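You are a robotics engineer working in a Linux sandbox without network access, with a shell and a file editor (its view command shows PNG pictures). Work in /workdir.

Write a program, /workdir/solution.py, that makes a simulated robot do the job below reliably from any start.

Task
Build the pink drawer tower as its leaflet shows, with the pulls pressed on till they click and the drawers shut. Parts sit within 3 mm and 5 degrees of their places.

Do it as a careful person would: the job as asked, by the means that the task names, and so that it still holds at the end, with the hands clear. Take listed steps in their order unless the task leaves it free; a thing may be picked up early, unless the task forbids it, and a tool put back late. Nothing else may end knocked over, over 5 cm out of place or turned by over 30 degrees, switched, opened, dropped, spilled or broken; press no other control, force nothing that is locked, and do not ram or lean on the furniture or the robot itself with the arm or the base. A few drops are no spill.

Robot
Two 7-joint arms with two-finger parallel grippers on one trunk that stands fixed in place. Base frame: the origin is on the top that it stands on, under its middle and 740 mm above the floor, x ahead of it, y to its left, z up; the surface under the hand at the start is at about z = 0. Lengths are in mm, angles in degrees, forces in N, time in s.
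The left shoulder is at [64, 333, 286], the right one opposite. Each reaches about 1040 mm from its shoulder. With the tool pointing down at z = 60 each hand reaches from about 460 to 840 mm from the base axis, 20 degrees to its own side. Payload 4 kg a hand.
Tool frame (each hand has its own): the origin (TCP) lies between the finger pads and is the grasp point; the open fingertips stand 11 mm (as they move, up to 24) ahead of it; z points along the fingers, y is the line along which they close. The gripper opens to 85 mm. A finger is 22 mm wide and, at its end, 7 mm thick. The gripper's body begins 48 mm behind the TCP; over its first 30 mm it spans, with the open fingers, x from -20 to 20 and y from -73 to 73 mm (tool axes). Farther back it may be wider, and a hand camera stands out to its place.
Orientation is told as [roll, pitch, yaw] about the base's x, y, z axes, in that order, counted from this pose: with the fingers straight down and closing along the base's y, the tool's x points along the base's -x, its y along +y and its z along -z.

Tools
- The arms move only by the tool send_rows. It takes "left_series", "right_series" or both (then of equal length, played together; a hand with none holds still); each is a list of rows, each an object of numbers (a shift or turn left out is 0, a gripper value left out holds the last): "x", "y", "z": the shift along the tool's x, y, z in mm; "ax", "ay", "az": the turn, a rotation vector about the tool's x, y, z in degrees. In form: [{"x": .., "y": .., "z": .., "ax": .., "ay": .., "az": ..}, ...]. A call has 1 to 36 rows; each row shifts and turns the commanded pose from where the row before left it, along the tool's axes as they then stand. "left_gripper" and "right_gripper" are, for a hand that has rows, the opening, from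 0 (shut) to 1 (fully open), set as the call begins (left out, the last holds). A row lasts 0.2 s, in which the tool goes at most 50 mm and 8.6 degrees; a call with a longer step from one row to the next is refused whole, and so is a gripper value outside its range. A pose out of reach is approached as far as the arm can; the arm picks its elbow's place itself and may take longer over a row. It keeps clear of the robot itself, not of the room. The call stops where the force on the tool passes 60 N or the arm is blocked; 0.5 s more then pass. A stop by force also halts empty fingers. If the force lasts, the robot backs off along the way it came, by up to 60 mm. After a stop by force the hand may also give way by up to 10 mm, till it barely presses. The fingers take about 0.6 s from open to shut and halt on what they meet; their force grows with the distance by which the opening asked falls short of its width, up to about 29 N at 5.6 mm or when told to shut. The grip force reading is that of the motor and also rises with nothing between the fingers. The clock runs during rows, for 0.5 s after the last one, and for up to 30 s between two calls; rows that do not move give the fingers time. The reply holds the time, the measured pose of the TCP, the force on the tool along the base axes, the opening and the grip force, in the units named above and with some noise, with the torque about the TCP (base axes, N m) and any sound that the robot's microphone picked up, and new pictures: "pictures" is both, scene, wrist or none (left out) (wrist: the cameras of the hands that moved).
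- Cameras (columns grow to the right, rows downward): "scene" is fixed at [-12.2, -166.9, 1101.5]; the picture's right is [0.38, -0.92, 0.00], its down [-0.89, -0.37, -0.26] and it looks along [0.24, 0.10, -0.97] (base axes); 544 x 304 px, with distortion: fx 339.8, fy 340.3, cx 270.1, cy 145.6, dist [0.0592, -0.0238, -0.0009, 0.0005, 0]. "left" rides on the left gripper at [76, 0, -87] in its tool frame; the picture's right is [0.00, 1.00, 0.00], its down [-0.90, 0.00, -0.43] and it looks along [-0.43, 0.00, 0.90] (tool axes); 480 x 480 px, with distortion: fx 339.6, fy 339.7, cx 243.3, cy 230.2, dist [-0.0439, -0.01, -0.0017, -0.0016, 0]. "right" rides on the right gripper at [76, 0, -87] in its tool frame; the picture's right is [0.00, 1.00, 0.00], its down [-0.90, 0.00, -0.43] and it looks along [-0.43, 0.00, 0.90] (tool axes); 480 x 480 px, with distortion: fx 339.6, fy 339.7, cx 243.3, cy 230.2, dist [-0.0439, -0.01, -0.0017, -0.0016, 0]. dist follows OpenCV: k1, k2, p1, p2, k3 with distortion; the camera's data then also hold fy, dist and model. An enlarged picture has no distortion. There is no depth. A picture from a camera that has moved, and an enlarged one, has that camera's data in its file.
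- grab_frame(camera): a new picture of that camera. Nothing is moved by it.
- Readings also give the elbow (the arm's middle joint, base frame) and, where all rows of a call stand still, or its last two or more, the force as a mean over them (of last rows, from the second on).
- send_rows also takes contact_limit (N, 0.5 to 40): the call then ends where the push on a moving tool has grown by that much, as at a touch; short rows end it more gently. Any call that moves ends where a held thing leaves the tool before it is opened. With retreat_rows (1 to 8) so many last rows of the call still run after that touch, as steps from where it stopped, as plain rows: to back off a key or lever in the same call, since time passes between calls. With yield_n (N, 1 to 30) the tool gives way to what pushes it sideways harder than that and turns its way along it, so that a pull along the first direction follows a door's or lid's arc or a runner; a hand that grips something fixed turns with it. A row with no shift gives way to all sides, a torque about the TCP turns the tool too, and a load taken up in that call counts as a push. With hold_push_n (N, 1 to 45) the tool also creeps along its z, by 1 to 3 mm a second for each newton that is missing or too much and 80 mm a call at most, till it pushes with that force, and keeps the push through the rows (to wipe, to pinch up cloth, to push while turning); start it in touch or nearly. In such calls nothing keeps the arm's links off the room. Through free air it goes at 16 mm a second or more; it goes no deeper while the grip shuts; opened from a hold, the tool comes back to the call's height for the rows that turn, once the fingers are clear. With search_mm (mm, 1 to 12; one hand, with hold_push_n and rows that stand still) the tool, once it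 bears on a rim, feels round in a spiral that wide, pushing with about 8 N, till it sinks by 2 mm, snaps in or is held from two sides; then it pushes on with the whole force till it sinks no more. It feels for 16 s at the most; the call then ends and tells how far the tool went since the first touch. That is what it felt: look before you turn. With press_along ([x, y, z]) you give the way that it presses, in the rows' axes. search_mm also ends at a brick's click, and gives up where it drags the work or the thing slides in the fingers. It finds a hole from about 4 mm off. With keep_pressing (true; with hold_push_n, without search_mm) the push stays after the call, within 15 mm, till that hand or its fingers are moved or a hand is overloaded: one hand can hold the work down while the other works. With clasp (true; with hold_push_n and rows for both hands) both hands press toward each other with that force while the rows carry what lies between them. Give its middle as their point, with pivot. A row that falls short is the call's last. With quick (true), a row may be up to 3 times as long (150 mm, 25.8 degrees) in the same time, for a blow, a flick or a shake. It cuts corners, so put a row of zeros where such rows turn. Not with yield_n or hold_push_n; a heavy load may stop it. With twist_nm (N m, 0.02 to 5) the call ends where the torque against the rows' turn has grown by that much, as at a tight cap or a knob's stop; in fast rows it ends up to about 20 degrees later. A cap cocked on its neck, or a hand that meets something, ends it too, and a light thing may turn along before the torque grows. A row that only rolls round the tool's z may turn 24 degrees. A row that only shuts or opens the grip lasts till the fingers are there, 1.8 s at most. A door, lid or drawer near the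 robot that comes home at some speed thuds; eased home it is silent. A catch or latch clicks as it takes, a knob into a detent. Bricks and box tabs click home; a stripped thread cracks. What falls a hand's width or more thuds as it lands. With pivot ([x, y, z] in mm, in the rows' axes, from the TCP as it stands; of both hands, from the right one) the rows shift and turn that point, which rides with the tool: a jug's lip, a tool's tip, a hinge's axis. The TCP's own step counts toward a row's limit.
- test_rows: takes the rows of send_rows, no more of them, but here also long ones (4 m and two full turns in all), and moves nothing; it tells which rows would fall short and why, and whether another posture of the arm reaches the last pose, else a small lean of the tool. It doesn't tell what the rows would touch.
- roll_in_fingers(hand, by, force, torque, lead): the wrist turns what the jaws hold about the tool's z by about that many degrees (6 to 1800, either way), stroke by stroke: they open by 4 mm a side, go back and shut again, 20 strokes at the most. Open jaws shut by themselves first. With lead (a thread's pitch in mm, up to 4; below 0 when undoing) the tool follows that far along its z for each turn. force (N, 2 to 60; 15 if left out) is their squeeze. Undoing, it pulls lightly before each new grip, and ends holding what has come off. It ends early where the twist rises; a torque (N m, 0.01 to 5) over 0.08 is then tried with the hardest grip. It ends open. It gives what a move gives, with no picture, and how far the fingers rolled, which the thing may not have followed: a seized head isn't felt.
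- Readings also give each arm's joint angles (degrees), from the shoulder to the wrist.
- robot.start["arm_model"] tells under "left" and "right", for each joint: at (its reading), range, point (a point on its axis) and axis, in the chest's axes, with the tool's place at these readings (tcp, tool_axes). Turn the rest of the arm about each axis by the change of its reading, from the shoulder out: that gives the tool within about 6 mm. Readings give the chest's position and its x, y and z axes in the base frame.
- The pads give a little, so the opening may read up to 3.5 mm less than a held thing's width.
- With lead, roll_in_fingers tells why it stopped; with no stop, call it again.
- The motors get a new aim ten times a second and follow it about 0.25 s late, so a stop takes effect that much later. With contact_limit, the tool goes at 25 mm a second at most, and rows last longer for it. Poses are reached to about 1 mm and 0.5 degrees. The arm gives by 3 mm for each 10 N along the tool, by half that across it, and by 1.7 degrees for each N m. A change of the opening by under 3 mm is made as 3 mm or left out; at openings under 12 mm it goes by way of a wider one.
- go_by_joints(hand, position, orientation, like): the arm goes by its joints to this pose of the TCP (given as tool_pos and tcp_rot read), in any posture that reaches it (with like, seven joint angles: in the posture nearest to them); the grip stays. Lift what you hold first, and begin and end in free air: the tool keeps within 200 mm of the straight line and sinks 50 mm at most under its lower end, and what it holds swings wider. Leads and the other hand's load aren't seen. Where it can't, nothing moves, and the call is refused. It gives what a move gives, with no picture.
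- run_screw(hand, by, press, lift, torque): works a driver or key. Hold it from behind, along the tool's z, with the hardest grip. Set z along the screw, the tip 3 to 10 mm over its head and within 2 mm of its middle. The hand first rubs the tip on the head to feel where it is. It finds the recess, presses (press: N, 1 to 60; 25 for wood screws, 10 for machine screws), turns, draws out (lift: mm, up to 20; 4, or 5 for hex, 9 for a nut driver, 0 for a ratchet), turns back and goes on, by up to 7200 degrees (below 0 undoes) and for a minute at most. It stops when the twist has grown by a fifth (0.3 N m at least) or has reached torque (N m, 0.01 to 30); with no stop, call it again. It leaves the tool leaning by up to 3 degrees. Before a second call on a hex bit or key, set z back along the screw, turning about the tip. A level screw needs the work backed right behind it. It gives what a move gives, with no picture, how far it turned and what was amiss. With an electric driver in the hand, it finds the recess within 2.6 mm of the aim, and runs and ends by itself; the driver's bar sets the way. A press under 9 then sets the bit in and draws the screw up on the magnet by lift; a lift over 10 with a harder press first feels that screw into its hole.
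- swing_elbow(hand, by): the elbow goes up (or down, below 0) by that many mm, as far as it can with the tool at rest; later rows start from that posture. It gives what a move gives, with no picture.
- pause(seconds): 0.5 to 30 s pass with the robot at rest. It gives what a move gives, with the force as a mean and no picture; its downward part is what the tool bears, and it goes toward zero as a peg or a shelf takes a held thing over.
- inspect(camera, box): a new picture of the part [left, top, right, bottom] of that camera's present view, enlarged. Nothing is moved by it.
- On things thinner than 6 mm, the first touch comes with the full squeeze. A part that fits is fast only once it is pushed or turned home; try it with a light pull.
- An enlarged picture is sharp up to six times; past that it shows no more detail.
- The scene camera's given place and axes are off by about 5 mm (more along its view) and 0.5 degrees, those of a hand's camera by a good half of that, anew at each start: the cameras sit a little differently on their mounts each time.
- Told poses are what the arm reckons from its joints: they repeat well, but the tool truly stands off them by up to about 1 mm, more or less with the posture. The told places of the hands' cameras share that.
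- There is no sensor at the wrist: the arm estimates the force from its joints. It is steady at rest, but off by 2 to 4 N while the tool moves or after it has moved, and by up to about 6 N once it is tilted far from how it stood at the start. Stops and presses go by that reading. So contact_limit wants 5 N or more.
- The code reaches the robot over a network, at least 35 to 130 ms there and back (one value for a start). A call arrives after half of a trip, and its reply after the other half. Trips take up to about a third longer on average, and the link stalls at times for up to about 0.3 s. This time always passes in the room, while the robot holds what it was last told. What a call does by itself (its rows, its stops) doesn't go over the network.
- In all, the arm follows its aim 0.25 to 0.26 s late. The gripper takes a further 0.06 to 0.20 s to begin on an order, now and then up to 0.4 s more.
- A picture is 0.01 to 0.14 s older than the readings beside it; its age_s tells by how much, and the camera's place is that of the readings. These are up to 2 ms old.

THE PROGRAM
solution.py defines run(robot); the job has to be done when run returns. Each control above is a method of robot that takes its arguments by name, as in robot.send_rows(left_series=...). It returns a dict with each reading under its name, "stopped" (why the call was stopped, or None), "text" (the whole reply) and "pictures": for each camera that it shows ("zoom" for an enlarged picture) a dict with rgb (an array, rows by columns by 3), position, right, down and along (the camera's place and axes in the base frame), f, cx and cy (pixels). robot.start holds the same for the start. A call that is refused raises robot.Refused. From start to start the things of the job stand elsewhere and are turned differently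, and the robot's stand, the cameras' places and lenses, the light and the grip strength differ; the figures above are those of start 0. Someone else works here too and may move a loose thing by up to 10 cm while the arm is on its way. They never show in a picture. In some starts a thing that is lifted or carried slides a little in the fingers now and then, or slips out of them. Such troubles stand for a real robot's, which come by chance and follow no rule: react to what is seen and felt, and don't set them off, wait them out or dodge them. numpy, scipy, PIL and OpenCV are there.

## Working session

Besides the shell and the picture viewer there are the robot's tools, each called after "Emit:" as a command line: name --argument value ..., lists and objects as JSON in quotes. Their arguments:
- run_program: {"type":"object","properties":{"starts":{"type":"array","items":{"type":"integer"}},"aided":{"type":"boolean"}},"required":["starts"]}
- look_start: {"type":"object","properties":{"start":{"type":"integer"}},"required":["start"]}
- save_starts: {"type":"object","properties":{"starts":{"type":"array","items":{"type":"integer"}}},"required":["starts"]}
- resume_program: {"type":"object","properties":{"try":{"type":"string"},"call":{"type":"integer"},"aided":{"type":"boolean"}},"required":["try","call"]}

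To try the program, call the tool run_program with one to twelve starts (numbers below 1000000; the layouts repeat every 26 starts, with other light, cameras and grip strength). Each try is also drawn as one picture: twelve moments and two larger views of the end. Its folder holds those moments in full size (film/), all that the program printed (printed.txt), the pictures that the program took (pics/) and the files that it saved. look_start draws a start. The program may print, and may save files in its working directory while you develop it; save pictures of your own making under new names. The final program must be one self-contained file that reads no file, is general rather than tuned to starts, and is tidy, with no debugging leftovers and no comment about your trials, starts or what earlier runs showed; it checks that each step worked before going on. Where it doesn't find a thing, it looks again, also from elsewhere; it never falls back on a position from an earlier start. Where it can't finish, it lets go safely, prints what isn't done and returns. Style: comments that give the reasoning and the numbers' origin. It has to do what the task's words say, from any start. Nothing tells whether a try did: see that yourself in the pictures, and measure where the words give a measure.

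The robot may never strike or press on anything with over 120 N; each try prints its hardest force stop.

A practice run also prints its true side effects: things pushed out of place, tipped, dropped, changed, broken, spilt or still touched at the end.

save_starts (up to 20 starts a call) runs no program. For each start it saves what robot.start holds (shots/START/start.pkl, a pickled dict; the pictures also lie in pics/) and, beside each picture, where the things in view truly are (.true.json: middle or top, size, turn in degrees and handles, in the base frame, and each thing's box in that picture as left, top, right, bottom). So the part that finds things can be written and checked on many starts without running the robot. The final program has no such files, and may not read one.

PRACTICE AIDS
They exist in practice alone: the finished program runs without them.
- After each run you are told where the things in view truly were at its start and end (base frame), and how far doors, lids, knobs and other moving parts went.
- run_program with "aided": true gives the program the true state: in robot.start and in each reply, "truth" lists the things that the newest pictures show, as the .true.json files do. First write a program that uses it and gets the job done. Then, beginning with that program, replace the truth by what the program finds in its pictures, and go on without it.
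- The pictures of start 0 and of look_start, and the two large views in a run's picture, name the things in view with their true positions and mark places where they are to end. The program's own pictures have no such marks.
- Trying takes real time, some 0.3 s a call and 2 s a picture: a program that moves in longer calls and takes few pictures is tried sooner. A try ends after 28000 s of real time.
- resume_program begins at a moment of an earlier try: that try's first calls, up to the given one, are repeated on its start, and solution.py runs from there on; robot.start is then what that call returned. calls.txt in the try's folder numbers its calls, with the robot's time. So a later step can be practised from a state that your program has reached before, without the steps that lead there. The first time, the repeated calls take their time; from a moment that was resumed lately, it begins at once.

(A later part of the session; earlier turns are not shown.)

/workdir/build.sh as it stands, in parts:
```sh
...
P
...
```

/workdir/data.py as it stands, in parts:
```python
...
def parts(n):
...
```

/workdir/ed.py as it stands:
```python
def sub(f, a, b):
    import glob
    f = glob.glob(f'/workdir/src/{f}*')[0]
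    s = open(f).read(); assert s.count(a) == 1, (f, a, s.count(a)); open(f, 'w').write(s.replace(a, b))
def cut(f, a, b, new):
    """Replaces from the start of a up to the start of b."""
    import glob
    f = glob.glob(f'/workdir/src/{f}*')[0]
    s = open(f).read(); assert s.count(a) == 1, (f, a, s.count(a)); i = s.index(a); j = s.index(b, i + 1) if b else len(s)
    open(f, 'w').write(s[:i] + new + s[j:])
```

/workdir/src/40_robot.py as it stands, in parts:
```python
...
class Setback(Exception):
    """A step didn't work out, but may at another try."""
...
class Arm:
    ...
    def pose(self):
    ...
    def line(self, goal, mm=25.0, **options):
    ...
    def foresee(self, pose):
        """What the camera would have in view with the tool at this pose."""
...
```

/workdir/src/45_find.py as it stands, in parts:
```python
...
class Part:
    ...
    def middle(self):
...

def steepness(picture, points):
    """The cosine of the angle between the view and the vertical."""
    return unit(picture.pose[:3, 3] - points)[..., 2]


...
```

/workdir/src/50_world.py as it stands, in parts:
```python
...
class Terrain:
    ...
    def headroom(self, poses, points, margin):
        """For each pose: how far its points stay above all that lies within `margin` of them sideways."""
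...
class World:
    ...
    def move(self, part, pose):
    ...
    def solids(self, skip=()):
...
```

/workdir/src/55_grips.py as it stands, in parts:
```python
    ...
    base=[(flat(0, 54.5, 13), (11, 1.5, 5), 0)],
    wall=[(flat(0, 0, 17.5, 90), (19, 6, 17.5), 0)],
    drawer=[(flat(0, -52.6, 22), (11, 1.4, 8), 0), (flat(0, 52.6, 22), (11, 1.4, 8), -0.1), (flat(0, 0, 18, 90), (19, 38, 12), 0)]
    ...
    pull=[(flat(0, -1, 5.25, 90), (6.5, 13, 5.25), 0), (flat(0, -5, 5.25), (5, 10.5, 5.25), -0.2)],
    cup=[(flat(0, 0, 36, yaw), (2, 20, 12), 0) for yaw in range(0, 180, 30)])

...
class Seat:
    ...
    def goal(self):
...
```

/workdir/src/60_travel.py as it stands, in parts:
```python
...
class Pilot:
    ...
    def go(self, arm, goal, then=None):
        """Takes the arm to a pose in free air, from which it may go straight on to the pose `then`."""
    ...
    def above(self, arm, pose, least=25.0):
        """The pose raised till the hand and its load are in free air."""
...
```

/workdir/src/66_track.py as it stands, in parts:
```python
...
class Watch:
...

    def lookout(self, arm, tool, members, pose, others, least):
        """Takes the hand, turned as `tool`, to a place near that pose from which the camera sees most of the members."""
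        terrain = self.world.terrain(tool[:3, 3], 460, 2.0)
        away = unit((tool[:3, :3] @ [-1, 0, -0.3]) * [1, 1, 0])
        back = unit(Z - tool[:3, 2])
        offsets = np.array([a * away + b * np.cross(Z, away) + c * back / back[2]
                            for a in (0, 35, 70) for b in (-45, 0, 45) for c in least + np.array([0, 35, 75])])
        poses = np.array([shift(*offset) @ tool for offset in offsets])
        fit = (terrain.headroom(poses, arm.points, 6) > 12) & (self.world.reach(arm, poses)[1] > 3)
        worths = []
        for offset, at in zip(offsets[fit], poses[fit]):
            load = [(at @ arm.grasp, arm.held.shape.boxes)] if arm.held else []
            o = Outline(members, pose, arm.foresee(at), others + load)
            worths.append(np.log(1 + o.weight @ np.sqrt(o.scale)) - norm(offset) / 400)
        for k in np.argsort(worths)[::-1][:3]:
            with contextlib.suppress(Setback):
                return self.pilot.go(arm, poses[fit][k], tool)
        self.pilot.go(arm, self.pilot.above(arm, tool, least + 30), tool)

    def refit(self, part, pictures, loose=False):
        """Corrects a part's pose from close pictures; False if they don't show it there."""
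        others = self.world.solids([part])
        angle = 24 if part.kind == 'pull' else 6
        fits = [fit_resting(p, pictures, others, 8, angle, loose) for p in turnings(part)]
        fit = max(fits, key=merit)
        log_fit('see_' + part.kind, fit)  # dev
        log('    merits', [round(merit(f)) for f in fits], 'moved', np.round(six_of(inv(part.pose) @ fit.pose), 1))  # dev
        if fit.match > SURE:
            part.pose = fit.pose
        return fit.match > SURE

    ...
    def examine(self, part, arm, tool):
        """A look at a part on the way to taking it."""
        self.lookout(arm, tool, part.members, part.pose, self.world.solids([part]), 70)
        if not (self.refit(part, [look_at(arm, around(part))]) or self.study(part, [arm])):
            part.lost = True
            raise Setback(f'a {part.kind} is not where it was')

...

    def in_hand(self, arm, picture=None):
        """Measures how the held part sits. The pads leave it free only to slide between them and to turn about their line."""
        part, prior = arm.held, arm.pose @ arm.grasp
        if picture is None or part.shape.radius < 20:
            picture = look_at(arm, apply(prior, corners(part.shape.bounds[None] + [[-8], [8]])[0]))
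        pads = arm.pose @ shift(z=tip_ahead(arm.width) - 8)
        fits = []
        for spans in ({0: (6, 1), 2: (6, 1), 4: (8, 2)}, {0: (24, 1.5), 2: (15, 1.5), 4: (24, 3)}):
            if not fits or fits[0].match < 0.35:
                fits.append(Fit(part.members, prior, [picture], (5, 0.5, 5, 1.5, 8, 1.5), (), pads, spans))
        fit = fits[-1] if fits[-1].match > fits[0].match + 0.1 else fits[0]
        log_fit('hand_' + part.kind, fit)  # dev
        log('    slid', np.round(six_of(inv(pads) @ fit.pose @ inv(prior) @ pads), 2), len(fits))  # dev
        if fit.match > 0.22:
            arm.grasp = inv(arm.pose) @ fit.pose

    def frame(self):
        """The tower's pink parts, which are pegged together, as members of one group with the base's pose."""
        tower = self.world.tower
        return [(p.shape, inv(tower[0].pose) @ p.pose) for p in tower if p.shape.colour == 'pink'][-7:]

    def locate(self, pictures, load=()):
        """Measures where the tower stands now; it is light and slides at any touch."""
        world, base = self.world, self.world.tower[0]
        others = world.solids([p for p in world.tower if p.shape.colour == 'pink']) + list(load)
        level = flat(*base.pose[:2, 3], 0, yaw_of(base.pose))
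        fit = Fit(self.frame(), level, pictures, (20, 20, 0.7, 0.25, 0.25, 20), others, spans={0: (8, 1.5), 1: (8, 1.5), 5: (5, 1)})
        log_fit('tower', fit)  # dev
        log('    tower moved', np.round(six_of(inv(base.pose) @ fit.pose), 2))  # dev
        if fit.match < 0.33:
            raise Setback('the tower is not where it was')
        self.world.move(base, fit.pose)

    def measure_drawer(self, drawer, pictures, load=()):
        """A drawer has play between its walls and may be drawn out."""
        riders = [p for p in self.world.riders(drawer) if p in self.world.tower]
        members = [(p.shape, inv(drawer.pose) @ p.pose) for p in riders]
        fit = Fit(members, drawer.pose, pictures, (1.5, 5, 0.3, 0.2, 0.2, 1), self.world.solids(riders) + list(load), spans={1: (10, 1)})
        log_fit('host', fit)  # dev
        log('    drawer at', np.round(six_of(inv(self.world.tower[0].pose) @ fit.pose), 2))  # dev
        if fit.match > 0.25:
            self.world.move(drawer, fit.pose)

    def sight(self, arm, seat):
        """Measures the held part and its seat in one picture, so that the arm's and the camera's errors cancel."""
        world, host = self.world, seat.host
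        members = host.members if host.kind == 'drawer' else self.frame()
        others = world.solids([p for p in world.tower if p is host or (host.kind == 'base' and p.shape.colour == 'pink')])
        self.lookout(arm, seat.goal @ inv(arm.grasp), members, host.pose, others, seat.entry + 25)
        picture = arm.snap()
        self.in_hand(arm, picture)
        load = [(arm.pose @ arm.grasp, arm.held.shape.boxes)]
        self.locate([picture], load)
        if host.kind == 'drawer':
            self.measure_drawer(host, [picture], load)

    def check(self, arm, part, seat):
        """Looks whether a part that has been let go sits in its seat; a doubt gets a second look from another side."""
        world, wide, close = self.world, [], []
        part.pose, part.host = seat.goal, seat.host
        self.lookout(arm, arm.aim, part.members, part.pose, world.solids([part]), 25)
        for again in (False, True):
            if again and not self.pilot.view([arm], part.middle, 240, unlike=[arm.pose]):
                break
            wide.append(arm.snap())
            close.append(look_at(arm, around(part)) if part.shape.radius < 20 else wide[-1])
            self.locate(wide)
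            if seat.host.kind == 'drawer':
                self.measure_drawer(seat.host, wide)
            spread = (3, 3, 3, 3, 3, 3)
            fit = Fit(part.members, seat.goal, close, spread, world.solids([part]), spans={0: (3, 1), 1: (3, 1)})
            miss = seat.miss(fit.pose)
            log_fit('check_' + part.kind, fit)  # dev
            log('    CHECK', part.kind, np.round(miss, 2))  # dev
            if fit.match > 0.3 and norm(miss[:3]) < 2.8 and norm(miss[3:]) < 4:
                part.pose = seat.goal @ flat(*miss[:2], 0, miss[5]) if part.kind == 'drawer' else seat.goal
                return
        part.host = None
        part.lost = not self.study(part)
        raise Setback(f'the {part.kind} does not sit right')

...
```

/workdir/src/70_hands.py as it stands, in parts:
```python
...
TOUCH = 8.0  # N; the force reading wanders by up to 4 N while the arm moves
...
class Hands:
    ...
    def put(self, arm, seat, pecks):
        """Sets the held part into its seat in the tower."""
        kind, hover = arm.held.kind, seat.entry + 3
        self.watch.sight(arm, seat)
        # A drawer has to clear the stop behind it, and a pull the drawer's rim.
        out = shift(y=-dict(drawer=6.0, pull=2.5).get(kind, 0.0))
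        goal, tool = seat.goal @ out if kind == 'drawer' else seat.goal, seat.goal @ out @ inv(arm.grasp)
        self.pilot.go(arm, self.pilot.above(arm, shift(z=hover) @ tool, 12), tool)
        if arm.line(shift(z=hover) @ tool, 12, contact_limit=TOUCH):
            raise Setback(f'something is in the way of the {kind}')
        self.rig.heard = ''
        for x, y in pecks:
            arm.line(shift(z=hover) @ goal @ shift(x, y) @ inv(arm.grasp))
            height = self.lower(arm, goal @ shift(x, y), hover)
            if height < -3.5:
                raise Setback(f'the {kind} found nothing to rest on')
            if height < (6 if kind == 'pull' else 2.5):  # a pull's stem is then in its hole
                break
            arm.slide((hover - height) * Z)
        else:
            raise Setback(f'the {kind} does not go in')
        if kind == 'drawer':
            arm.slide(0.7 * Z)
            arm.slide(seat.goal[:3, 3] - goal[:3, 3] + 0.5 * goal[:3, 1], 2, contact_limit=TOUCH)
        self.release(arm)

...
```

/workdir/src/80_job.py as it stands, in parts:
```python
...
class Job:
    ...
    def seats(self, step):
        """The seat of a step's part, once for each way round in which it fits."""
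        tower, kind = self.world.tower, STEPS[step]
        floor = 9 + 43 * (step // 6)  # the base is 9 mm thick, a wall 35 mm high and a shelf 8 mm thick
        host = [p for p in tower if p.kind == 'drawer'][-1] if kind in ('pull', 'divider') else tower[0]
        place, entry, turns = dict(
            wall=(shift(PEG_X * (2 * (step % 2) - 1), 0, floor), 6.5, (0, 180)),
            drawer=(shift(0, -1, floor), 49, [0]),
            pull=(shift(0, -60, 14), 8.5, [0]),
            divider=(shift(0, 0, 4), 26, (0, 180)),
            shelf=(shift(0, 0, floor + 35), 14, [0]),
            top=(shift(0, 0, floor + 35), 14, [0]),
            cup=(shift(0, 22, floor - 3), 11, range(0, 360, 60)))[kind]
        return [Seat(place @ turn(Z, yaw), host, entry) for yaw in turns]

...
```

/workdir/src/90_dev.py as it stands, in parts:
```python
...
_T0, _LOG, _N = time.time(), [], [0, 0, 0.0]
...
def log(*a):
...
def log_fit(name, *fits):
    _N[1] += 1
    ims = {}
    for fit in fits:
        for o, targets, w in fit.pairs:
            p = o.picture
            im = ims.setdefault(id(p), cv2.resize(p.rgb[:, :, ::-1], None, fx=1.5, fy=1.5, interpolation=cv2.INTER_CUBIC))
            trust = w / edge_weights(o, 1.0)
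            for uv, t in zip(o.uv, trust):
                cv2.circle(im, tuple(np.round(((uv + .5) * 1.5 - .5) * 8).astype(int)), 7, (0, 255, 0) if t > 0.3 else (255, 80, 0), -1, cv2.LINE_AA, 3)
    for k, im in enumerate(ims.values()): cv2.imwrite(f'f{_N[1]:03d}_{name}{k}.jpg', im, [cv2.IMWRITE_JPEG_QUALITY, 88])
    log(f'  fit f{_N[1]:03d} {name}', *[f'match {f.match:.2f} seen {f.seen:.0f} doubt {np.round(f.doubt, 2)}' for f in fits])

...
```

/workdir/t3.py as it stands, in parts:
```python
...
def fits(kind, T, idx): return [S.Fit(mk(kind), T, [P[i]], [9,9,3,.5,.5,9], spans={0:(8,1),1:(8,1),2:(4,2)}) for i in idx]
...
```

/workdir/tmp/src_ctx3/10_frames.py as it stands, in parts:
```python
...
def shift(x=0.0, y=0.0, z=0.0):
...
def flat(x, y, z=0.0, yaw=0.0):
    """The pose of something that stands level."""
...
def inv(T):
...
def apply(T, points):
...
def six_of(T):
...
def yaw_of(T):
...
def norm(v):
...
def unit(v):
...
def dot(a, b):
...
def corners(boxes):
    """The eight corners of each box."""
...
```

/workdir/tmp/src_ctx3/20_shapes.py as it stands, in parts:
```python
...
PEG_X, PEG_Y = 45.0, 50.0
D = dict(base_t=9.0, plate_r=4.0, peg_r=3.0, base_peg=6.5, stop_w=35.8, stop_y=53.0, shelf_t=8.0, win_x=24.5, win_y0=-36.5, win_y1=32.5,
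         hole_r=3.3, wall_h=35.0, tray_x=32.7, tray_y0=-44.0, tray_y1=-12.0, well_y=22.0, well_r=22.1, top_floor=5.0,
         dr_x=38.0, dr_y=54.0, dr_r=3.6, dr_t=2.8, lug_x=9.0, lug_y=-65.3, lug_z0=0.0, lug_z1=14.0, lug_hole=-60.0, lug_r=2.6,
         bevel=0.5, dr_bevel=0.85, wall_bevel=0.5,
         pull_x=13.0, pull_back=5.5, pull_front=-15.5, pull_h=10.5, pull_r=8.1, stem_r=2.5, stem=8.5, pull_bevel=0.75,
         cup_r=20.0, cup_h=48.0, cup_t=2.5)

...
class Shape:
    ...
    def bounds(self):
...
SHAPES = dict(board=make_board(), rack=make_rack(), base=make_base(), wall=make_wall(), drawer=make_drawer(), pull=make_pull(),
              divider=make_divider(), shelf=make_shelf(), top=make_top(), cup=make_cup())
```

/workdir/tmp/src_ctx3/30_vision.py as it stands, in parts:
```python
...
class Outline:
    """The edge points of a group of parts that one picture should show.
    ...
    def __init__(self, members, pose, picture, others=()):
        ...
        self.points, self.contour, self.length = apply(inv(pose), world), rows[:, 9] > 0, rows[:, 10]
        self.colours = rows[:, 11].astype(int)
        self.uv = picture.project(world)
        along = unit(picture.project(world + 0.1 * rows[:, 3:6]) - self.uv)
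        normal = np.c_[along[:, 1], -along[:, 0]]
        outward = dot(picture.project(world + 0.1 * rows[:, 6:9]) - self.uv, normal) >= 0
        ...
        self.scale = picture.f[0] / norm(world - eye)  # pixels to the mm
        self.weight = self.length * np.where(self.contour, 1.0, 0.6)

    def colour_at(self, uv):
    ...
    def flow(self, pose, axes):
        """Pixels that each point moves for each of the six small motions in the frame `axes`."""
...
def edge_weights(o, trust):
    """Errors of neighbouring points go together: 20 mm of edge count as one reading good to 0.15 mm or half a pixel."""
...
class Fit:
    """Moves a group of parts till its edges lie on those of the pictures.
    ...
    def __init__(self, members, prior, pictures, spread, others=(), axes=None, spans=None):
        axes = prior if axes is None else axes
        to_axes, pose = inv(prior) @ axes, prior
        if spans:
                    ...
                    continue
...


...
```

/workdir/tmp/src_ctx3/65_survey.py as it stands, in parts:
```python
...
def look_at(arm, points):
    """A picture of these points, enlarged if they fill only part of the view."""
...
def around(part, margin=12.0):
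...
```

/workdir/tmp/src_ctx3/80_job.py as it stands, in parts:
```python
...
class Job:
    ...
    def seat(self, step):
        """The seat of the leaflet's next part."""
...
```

View /workdir/tmp/a.png

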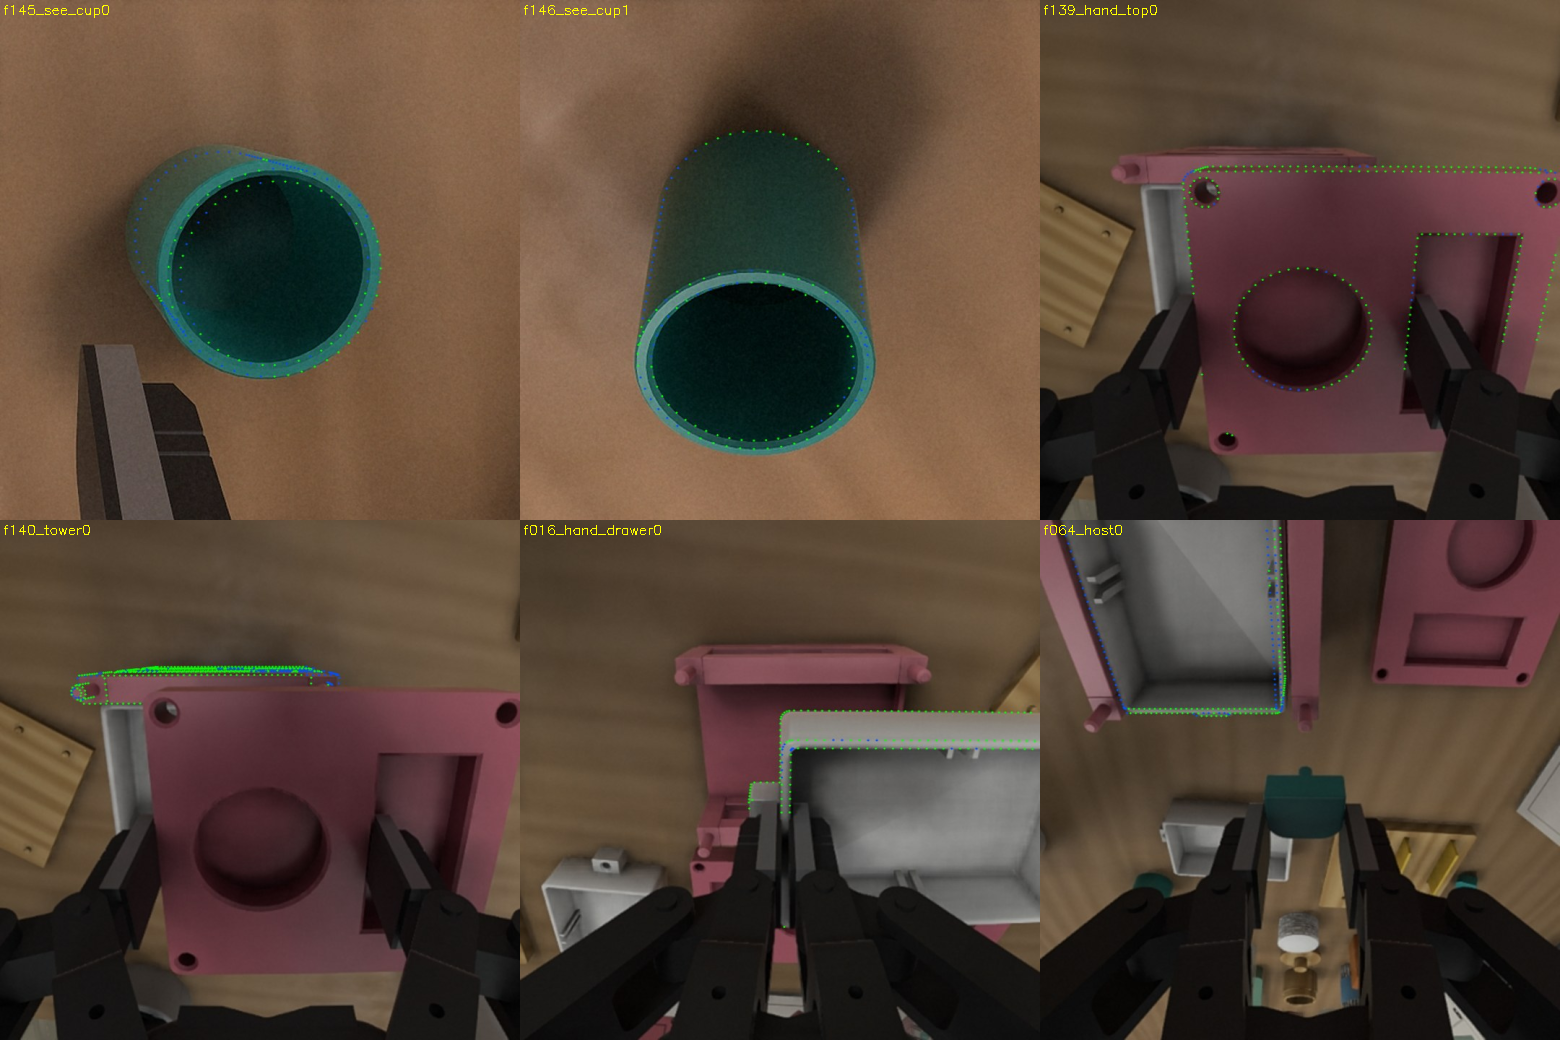

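```bash
cd /workdir && python3 - <<'E'
from ed import *
sub('20', "base_peg=6.5", "base_peg=7.0")
sub('20', "wall_h=35.0", "wall_h=34.0")
sub('20', "cup_r=20.0", "cup_r=21.0")
sub('20', "lug_y=-65.3", "lug_y=-65.0")
sub('55', "wall=[(flat(0, 0, 17.5, 90), (19, 6, 17.5), 0)]", "wall=[(flat(0, 0, 17, 90), (19, 6, 17), 0)]")
sub('55', "(2, 20, 12)", "(2, 21, 12)")
sub('80', "floor = 9 + 43 * (step // 6)  # the base is 9 mm thick, a wall 35 mm high and a shelf 8 mm thick", "floor = 9 + 42 * (step // 6)  # the base is 9 mm thick, a wall 34 mm high and a shelf 8 mm thick")
sub('80', "floor), 6.5, (0, 180))", "floor), 7, (0, 180))")
sub('80', "drawer=(shift(0, -1, floor), 49, [0])", "drawer=(shift(0, -1, floor), 34, [0])")
sub('80', "shelf=(shift(0, 0, floor + 35), 14, [0])", "shelf=(shift(0, 0, floor + 34), 15, [0])")
sub('80', "top=(shift(0, 0, floor + 35), 14, [0])", "top=(shift(0, 0, floor + 34), 15, [0])")
sub('30', """        self.weight = self.length * np.where(self.contour, 1.0, 0.6)
""", """        # Edges that fall within two pixels of each other share one edge in the picture.
        gaps, reach = np.float32(self.uv[:, None] - self.uv), 2.5 * self.scale
        across, lengthwise = dot(gaps, np.float32(self.normal)), dot(gaps, np.float32(along))
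        crowd = (np.exp(-0.125 * across ** 2) * np.maximum(1 - abs(lengthwise) / np.float32(reach), 0)).T @ self.length / 2.5
        self.weight = self.length * np.where(self.contour, 1.0, 0.6) / np.maximum(crowd, 1) ** 1.5
""")
cut('66', '    def lookout(', '    def refit(', '''    def lookout(self, arm, tool, members, pose, others, least, spot):
        """Takes the hand, turned as `tool`, to a place near that pose from which the members' edges best tell where the `spot` is."""
        terrain = self.world.terrain(tool[:3, 3], 500, 2.0)
        away = unit((tool[:3, :3] @ [-1, 0, -0.3]) * [1, 1, 0])
        back = unit(Z - tool[:3, 2])
        offsets = np.array([a * away + b * np.cross(Z, away) + c * back / back[2]
                            for a in (-35, 0, 35, 70, 105) for b in (-80, -40, 0, 40, 80) for c in least + np.array([0, 40, 85])])
        poses = np.array([shift(*offset) @ tool for offset in offsets])
        fit = (terrain.headroom(poses, arm.points, 6) > 12) & (self.world.reach(arm, poses)[1] > 3)
        doubts = []
        for offset, at in zip(offsets[fit], poses[fit]):
            load = [(at @ arm.grasp, arm.held.shape.boxes)] if arm.held else []
            o = Outline(members, pose, arm.foresee(at), others + load)
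            J = np.einsum('nd,ndk->nk', o.normal, o.flow(pose, flat(*spot)))
            H = J.T @ (J * edge_weights(o, 0.5)[:, None]) + np.diag(1 / np.square([5, 5, 2, 0.5, 0.5, 5]))
            # A degree of turn counts as a millimetre, and the arm errs by about 1 mm in 700 on its way from there.
            doubts.append(np.diag(np.linalg.inv(H)) @ [1, 1, 0.3, 0, 0, 1] + (norm(offset) / 700) ** 2)
        for k in np.argsort(doubts)[:3]:
            log('    lookout', np.round(offsets[fit][k]), round(doubts[k] ** 0.5, 2))  # dev
            with contextlib.suppress(Setback):
                return self.pilot.go(arm, poses[fit][k], tool)
        self.pilot.go(arm, self.pilot.above(arm, tool, least + 30), tool)

''')
sub('66', "self.world.solids([part]), 70)", "self.world.solids([part]), 70, part.middle)")
sub('66', "world.solids([part]), 25)", "world.solids([part]), 25, part.middle)")
sub('66', "others, seat.entry + 25)", "others, seat.entry + 25, seat.goal[:3, 3] + seat.entry * Z)")
cut('66', '    def frame(self):', '    def measure_drawer(', '''    def frame(self):
        """The tower's uppermost pink parts. All have a little play, so those lower down tell less about the next seat."""
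        return [p for p in self.world.tower if p.shape.colour == 'pink'][-3:]

    def locate(self, pictures, load=()):
        """Measures where the tower stands now; it is light and slides at any touch."""
        base, frame = self.world.tower[0], self.frame()
        level = flat(*base.pose[:2, 3], 0, yaw_of(base.pose))
        fit = Fit(members_of(frame, base.pose), level, pictures, (20, 20, 1, 0.25, 0.25, 20), self.world.solids(frame) + list(load),
                  level @ shift(z=frame[-1].middle[2]), {0: (8, 1.5), 1: (8, 1.5), 5: (5, 1)})
        log_fit('tower', fit)  # dev
        log('    tower moved', np.round(six_of(inv(base.pose @ shift(z=frame[-1].middle[2])) @ fit.pose @ shift(z=frame[-1].middle[2])), 2))  # dev
        if fit.match < 0.33:
            raise Setback('the tower is not where it was')
        self.world.move(base, fit.pose)

''')
cut('66', '    def measure_drawer(', '    def check(', '''    def measure_drawer(self, drawer, pictures, load=()):
        """A drawer may be drawn out, and has a millimetre of play to either side."""
        base = self.world.tower[0]
        riders = [p for p in self.world.riders(drawer) if p in self.world.tower]
        centred = base.pose @ shift(*apply(inv(base.pose), drawer.pose[:3, 3]) * [0, 1, 1])
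        fit = Fit(members_of(riders, drawer.pose), centred, pictures, (0.5, 5, 0.2, 0.1, 0.1, 0.4), self.world.solids(riders) + list(load), spans={1: (10, 1)})
        log_fit('host', fit)  # dev
        log('    drawer at', np.round(six_of(inv(base.pose) @ fit.pose), 2))  # dev
        if fit.match > 0.25:
            self.world.move(drawer, fit.pose)

    def sight(self, arm, seat):
        """Measures the held part and its seat from one place, so that the arm's and the camera's errors cancel."""
        world, host = self.world, seat.host
        guides = self.frame() + [host] * (host.kind == 'drawer')
        self.lookout(arm, seat.goal @ inv(arm.grasp), members_of(guides, host.pose), host.pose, world.solids(guides),
                     seat.entry + 25, seat.goal[:3, 3] + seat.entry * Z)
        self.in_hand(arm)
        pictures = [look_at(arm, np.vstack([around(p) for p in guides]))]
        load = [(arm.pose @ arm.grasp, arm.held.shape.boxes)]
        self.locate(pictures, load)
        if host.kind == 'drawer':
            self.measure_drawer(host, pictures, load)

''')
sub('66', '''    def in_hand(self, arm, picture=None):''', '''    def in_hand(self, arm):''')
sub('66', '''        if picture is None or part.shape.radius < 20:
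            picture = look_at(arm, apply(prior, corners(part.shape.bounds[None] + [[-8], [8]])[0]))
''', '''        picture = look_at(arm, apply(prior, corners(part.shape.bounds[None] + [[-8], [8]])[0]))
''')
sub('45', '''def steepness(''', '''def members_of(parts, pose):
    """Parts that move as one, with their places in the frame `pose`."""
    return [(part.shape, inv(pose) @ part.pose) for part in parts]


def steepness(''')
sub('30', "        axes = prior if axes is None else axes\n", "        self.args = (members, prior, pictures, spread, others, axes, spans)  # dev\n        axes = prior if axes is None else axes\n")
sub('90', "    log(f'  fit f{_N[1]:03d}", """    members, prior, pictures, spread, others, axes, spans = fits[0].args
    kinds = {id(s): k for k, s in SHAPES.items()}
    pics = [(p.told, p.f, p.mount, p.blinds, p.arm.name) for p in pictures]
    pickle.dump((_N[1], name, [(kinds[id(s)], T) for s, T in members], prior, pics, spread, list(others), axes, spans, fits[0].pose), open('fits.pkl', 'ab'))
    log(f'  fit f{_N[1]:03d}""")
sub('70', "        if arm.line(shift(z=hover) @ tool, 12, contact_limit=TOUCH):", "        if arm.line(shift(z=hover) @ tool, 6, contact_limit=TOUCH):")
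E
./build.sh
```

```text
(no output)
```

Emit:
run_program --starts '[27,34]'

```text
start 27: the program ran to its end; ended at 1188 s after 651 calls; force stops 0; side effects: none; picture: runs/020_start27/film.png
truly, at the start (base frame, mm): tower base middle [220.0, -59.0, 9.0], turned 142.0 degrees; side wall middle [206.0, 65.0, 33.0], turned -101.0 degrees; side wall middle [214.0, 104.0, 33.0], turned -101.0 degrees; tower drawer middle [267.0, -190.0, 15.0], turned -89.0 degrees; drawer divider middle [395.0, -318.0, 17.0], turned -88.0 degrees; tower shelf middle [443.0, 85.0, 9.0], turned -101.0 degrees; side wall middle [221.0, 144.0, 33.0], turned -101.0 degrees; side wall middle [229.0, 183.0, 33.0], turned -101.0 degrees; tower drawer middle [235.0, -295.0, 15.0], turned 100.0 degrees; drawer divider middle [439.0, -316.0, 17.0], turned -88.0 degrees; tower shelf middle [480.0, 279.0, 9.0], turned -93.0 degrees; side wall middle [237.0, 222.0, 33.0], turned -101.0 degrees; side wall middle [244.0, 261.0, 33.0], turned -101.0 degrees; tower drawer middle [467.0, -203.0, 15.0], turned -81.0 degrees; drawer divider middle [483.0, -315.0, 17.0], turned -88.0 degrees; tower top middle [406.0, -50.0, 8.0], turned -99.0 degrees
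truly, at the end (base frame, mm): tower base middle [219.0, -62.0, 9.0], turned 142.0 degrees; side wall middle [254.0, -90.0, 34.0], turned -38.0 degrees; side wall middle [183.0, -34.0, 34.0], turned -38.0 degrees; tower drawer middle [222.0, -56.0, 24.0], turned 142.0 degrees; tower shelf middle [218.0, -62.0, 52.0], turned 142.0 degrees; side wall middle [183.0, -34.0, 76.0], turned -38.0 degrees; side wall middle [254.0, -90.0, 76.0], turned -39.0 degrees; tower drawer middle [235.0, -295.0, 15.0], turned 100.0 degrees; drawer divider middle [220.0, -60.0, 68.0], turned -38.0 degrees; tower shelf middle [480.0, 279.0, 9.0], turned -93.0 degrees; side wall middle [236.0, 222.0, 33.0], turned -101.0 degrees; side wall middle [244.0, 261.0, 33.0], turned -101.0 degrees; tower drawer middle [224.0, -55.0, 66.0], turned 142.0 degrees; drawer divider middle [483.0, -315.0, 17.0], turned -88.0 degrees; tower top middle [406.0, -50.0, 8.0], turned -99.0 degrees; brush cup middle [213.0, -422.0, 24.0], turned 84.0 degrees
ion.py", line 2132, in build
    self.persist(self.install, step, [])
    ~~~~~~~~~~~~^^^^^^^^^^^^^^^^^^^^^^^^
  File "solution.py", line 2073, in persist
    raise reason
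  File "solution.py", line 2069, in persist
    return action(*arguments)
  File "solution.py", line 2095, in install
    plan = self.choose(STEPS[step], seats, tried)
  File "solution.py", line 2051, in choose
    raise Setback(f'no {kind} can be brought to its place')
<run_path>.Setback: no shelf can be brought to its place

start 34: the program ran to its end; ended at 2527 s after 1363 calls; force stops 0; side effects: none; picture: runs/020_start34/film.png
truly, at the start (base frame, mm): tower base middle [302.0, -73.0, 9.0], turned -180.0 degrees; side wall middle [234.0, 31.0, 33.0], turned -103.0 degrees; side wall middle [242.0, 70.0, 33.0], turned -103.0 degrees; tower drawer middle [281.0, -190.0, 15.0], turned -86.0 degrees; drawer divider middle [411.0, -324.0, 17.0], turned -90.0 degrees; tower shelf middle [452.0, 129.0, 9.0], turned -64.0 degrees; side wall middle [251.0, 109.0, 33.0], turned -103.0 degrees; side wall middle [260.0, 148.0, 33.0], turned -103.0 degrees; tower drawer middle [85.0, -197.0, 15.0], turned -158.0 degrees; drawer divider middle [455.0, -324.0, 17.0], turned -90.0 degrees; tower shelf middle [554.0, 314.0, 9.0], turned -24.0 degrees; side wall middle [268.0, 187.0, 33.0], turned -103.0 degrees; side wall middle [277.0, 226.0, 33.0], turned -103.0 degrees; tower drawer middle [446.0, -170.0, 15.0], turned -82.0 degrees; drawer divider middle [499.0, -324.0, 17.0], turned -90.0 degrees; tower top middle [431.0, -54.0, 8.0], turned -86.0 degrees
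truly, at the end (base frame, mm): tower base middle [302.0, -75.0, 9.0], turned -179.0 degrees; side wall middle [257.0, -76.0, 118.0], turned 1.0 degrees; tower shelf middle [302.0, -75.0, 52.0], turned -179.0 degrees; side wall middle [257.0, -76.0, 34.0], turned 1.0 degrees; tower shelf middle [302.0, -76.0, 94.0], turned -179.0 degrees; side wall middle [257.0, -76.0, 76.0], turned -179.0 degrees; side wall middle [347.0, -75.0, 118.0], turned 1.0 degrees; tower top middle [302.0, -76.0, 135.0], turned -179.0 degrees; brush cup middle [344.0, -352.0, 24.0], turned 77.0 degrees; drawer pull middle [300.0, -9.0, 109.0], turned -179.0 degrees; caddy leaflet middle [643.0, -760.0, 133.0], turned -90.0 degrees; cream spatula middle [395.0, -986.0, 68.0], turned 0.0 degrees; ring dish middle [382.0, -875.0, 7.0], turned -90.0 degrees; parts block middle [370.0, -986.0, 26.0], turned 0.0 degrees; cotton bud bundle middle [465.0, -620.0, 36.0], turned -90.0 degrees; bud pot middle [387.0, -655.0, 20.0], turned -90.0 degrees
.py", line 2132, in build
    self.persist(self.install, step, [])
    ~~~~~~~~~~~~^^^^^^^^^^^^^^^^^^^^^^^^
  File "solution.py", line 2073, in persist
    raise reason
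  File "solution.py", line 2068, in persist
    self.recover()
    ~~~~~~~~~~~~^^
  File "solution.py", line 2061, in recover
    self.watch.refind(part)
    ~~~~~~~~~~~~~~~~~^^^^^^
  File "solution.py", line 1777, in refind
    raise Setback(f'a {part.kind} is nowhere to be seen')
<run_path>.Setback: a top is nowhere to be seen
```

```bash
cd /workdir && cat > sm <<'E'
#!/bin/bash
# sm run [from [to]] : one line per step
f=$(ls -d /workdir/runs/$1* | head -1)/log.txt
python3 - "$f" "${2:-0}" "${3:-99}" <<'P'
import sys, re
k = 0; out = ['']; a, b = int(sys.argv[2]), int(sys.argv[3])
def nums(s): return [float(x) for x in re.findall(r'-?\d+\.?\d*', s.replace('np.float64', ''))]
for line in open(sys.argv[1]):
    t = line[line.find(']') + 1:].strip()
    if t.startswith('=== checkpoint'):
        k = int(t.split()[2]); out.append(f'{k}:' if a <= k <= b else ''); continue
    if not a <= k <= b: continue
    w = t.split()
    if t.startswith('PLAN'): s = f"{w[1]} {'L' if 'left' in w else 'R'} w{w[w.index('width')+1]} c{w[w.index('cost')+1]}" + (' STOP' if 'STOP' in w else '')
    elif t.startswith('fit f'): s = f"{w[2].split('_')[0][:2]}{w[4][1:]}" + (f'({w[1]})' if float(w[4]) < 0.4 else '')
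    elif t.startswith('lowered'): s = 'v%.0f' % nums(t)[2]
    elif t.startswith('slid'): v = nums(t); s = ('SLID' + str([round(x) for x in v[:6]])).replace(' ', '') if max(map(abs, v[:6])) > 2.5 else ''
    elif t.startswith('tower moved'): v = nums(t); s = ('TM' + str([round(v[i], 1) for i in (0, 1, 2, 5)])).replace(' ', '') if max(map(abs, v)) > 1.5 else ''
    elif t.startswith('CHECK'): v = nums(t); s = ('CK' + str([round(x, 1) for x in v])).replace(' ', '') if max(map(abs, v)) > 1.8 else 'ok'
    elif t.startswith('SETBACK'): s = '<' + t[8:60] + '>'
    elif t.startswith('TEXT'): s = '"' + t[5:70] + '"'
    elif t.startswith(('pressed', 'refound', 'drawer 0', 'drawer 1', 'drawer 2', 'found', 'NOTE')): s = re.sub(r' +', ' ', t)[:100]
    elif t.startswith('.') and 'STOP' in t and 'changed by as much' not in t: s = '!' + t[t.find('STOP') + 5:][:70] + '!'
    elif not line.startswith('[') and 'Error' in line: s = line.strip()
    else: s = ''
    if s: out[-1] += ' ' + s
for o in out:
    if o: print(o[:int(__import__('os').environ.get('W', 420))])
P
E
chmod +x sm; ./sm 020_start27; ./sm 020_start34
```

```text
 found Counter({'wall': 6, 'drawer': 3, 'divider': 3, 'pull': 3, 'shelf': 2, 'top': 1, 'base': 1, 'cu se.69 se.64 se.53 se.25(f004)
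1: wall R w12 c0.25 se.67 ha.46 to.69 v0 to.71 ch.59 ok
2: wall R w12 c0.21 se.67 ha.37(f011) to.60 v2 to.63 ch.57 ok
3: drawer L w2.8 c0.15 se.68 <the drawer lies otherwise than planned for> drawer L w2.8 c0.15 se.64 ha.37(f017) SLID[-3,0,-3,-1,-9,0] to.48 TM[-1.8,-1.1,0.1,-0.4] v26 <the drawer does not go in> ha.33(f019) SLID[2,0,0,0,5,0] to.47 v27 v26 v2 to.40 ch.70 CK[1.0,1.3,-5.8,-0.6,-1.3,0.1] to.44 TM[0.8,1.7,-4.6,-0.1] ch.61 CK[0.6,-0.3,-0.9,-0.6,-1.9,0.1]
4: pull R w26.0 c2.11 se.52 ha.43 to.57 TM[0.6,-0.6,5.0,0.1] ho.63 "heard: snap" v1 to.46 ho.49 ch.49 CK[-1.0,-0.1,-2.0,0.2,-0.8,-0.3]
5: divider R w3.0 c0.13 se.58 ha.52 to.62 ho.59 v1 to.64 ho.50 ch.68 ok
6: shelf R w26.5 c1.46 se.57 ha.60 to.63 v-0 to.51 ch.56 ok
7: wall R w12 c0.21 se.68 ha.35(f045) SLID[1,0,-5,0,0,0] to.58 v5 <the wall does not go in> ha.38(f047) SLID[-1,0,2,0,7,0] to.57 v9 v8 v7 v6 v6 <the wall does not go in> ha.27(f049) SLID[1,0,-7,0,5,0] to.55 <something is in the way of the wall> ha.46 SLID[0,0,6,-1,-2,0] v1 wall R w12 c0.21 se.49 ha.43 to.57 v-1 to.62 ch.60 ok
8: wall R w12 c0.04 se.66 ha.57 to.57 v1 to.60 ch.56 ok
9: drawer R w2.8 c0.1 se.64 ha.33(f063) SLID[-3,0,-1,0,-11,0] to.52 <something is in the way of the drawer> ha.35(f065) SLID[3,0,1,0,11,0] to.57 v-0 to.65 ch.62 ok
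10: pull R w26.0 c5.46 STOP se.62 ha.51 v-1 se.62 pull L w26.0 c1.78 se.45 ha.44 SLID[-1,0,3,0,3,0] to.39(f074) TM[2.7,0.8,0.6,0.1] ho.39(f075) v10 <the pull does not go in> ha.57 to.42 ho.43 v-5 <the pull found nothing to rest on> ha.30(f079) SLID[-2,0,3,0,-3,0] to.50 ho.01(f081) <something is in the way of the pull> ha.46 v-9 pull L w26.0 c4.46 STOP se.19(f083) se.39(f084) <a pull is not where it was> refound pull 
11: divider R w3.0 c0.05 se.64 ha.40 to.55 TM[-1.6,1.3,-0.9,-0.3] ho.67 v1 to.53 TM[-0.4,-0.1,1.7,0.1] ho.50 ch.69 ok
12: <no shelf can be brought to its place> <no shelf can be brought to its place> <no shelf can be brought to its place> <no shelf can be brought to its place> <no shelf can be brought to its place> <no shelf can be brought to its place> <no shelf can be brought to its place> <no shelf can be brought to its place> <no shelf can be brought to its place> <no shelf can be brought to its place> <no shelf can be brought t
 found Counter({'wall': 6, 'drawer': 3, 'divider': 3, 'pull': 3, 'shelf': 2, 'top': 1, 'base': 1, 'cu se.68 se.49 se.62 se.58
1: wall R w12 c0.17 <the other arm has nowhere to go> wall R w12 c0.17 <the other arm has nowhere to go> wall L w12 c0.23 se.70 ha.32(f006) SLID[-7,0,-3,-1,8,0] to.67 v10 <the wall does not go in> ha.35(f008) SLID[-4,0,1,0,8,0] to.66 <something is in the way of the wall> ha.40 SLID[8,0,1,0,-5,0] to.71 v7 v7 v7 v7 v7 v8 v7 v7 v7 <the wall does not go in> ha.45 SLID[4,1,-3,1,2,0] v3 wall R w12 c0.17 se.70 ha.47 to.66 T
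2: wall R w12 c0.21 se.69 ha.47 to.65 v3 <the wall does not go in> ha.48 SLID[0,0,3,0,0,0] to.66 v-0 to.69 ch.62 ok
3: drawer L w2.8 c0.15 se.63 ha.32(f026) to.64 TM[2.8,0.1,1.4,-0.1] v-1 to.60 ch.58 ok
4: pull R w26.0 c2.48 se.50 ha.53 to.65 TM[-2.4,0.4,-0.2,-0.0] ho.54 "heard: snap" v-0 to.51 ho.28(f035) ch.56 CK[0.6,-0.5,-1.9,1.8,-0.8,-0.1]
5: divider R w3.0 c0.04 se.58 ha.51 to.60 ho.44 v5 <the divider does not go in> ha.53 to.58 ho.48 v4 v4 v29 v29 v-1 to.55 ho.55 ch.61 ok
6: shelf R w19.5 c0.2 se.64 <the fingers met something over the shelf> shelf R w19.5 c0.2 se.11(f048) se.12(f049) <a shelf is not where it was> refound shelf [452. 128. 1. -0. 0. -64.] -> [434. 179. 1. -0. 0. -65.] se.64 shelf R w26.5 c0.24 se.58 ha.63 to.67 v-0 to.53 ch.59 ok
7: wall R w12 c0.17 se.73 ha.42 SLID[1,0,-5,0,0,-1] to.55 v5 <the wall does not go in> ha.37(f059) SLID[4,0,-1,0,5,0] to.54 v7 v7 v7 v6 v-1 to.54 ch.55 ok
8: wall R w12 c0.18 se.67 ha.59 to.58 v1 to.54 ch.55 ok
9: drawer R w2.8 c0.21 se.70 ha.24(f069) SLID[-2,0,2,1,-3,0] to.59 v17 <the drawer does not go in> ha.26(f071) SLID[0,0,1,1,8,1] to.58 v35 v34 v34 v21 v34 <the drawer does not go in> ha.33(f073) SLID[0,0,-4,-2,11,0] to.53 v31 v-0 to.63 ch.57 ok
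10: pull R w26.0 c3.88 STOP se.50 ha.38(f078) v1 se.63 pull R w26.0 c1.81 se.76 ha.51 to.68 ho.69 "heard: snap" v-0 to.53 ho.58 ch.51 CK[-1.1,-0.1,-1.9,0.7,-1.1,-0.6]
11: divider R w3.0 c0.03 se.61 ha.51 to.63 ho.59 v-0 to.66 ho.59 ch.63 ok
12: shelf L w19.5 c0.28 se.62 ha.62 to.58 TM[2.5,0.1,0.4,-0.1] v-0 to.44 ch.57 ok
13: wall R w12 c0.02 se.67 ha.48 to.56 TM[-2.0,-0.1,-0.6,0.0] v0 to.63 ch.55 ok
14: wall L w12 c0.1 se.76 ha.38(f105) SLID[2,0,4,-1,-6,0] to.59 v-0 to.53 ch.61 ok
15: drawer L w2.8 c0.2 se.66 ha.35(f110) to.59 v-0 to.65 ch.67 ok
16: pull R w26.0 c3.92 STOP se.55 ha.44 v1 se.54 pull R w26.0 c1.67 se.75 ha.52 SLID[-1,0,-2,0,4,0] to.66 ho.67 "heard: snap" v-1 to.56 ho.48 ch.52 CK[-1.3,-0.1,-1.9,1.2,-0.7,-0.1]
17: divider R w3.0 c0.03 se.61 ha.51 to.65 ho.61 v0 to.65 ho.57 ch.52 ok
18: top R w69.6 c0.1 se.64 ha.57 to.63 v1 to.16(f134) TM[-2.9,-7.6,-0.9,-2.7] <the tower is not where it was> top R w18.4 c0.0 se.67 ha.60 to.64 v1 to.13(f138) TM[-1.5,-5.9,-1.0,-2.4] <the tower is not where it was> top R w18.4 c0.0 se.64 ha.60 to.63 v0 to.49 TM[-4.5,-4.5,-0.7,-0.5] ch.60 CK[4.3,4.2,1.1,-0.1,-0.4,0.7] to.04(f144) <the tower is not where it was> top L w18.4 c0.06 se.66 <the top lies otherwise than pla
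```

```bash
cd /workdir/runs && python3 ../mont.py ../tmp/a.png 3 520 020_start34/f006* 020_start27/f045* 020_start27/f063* 020_start34/f069* 020_start34/f134* 020_start27/f004*0.jpg
```

```text
(no output)
```

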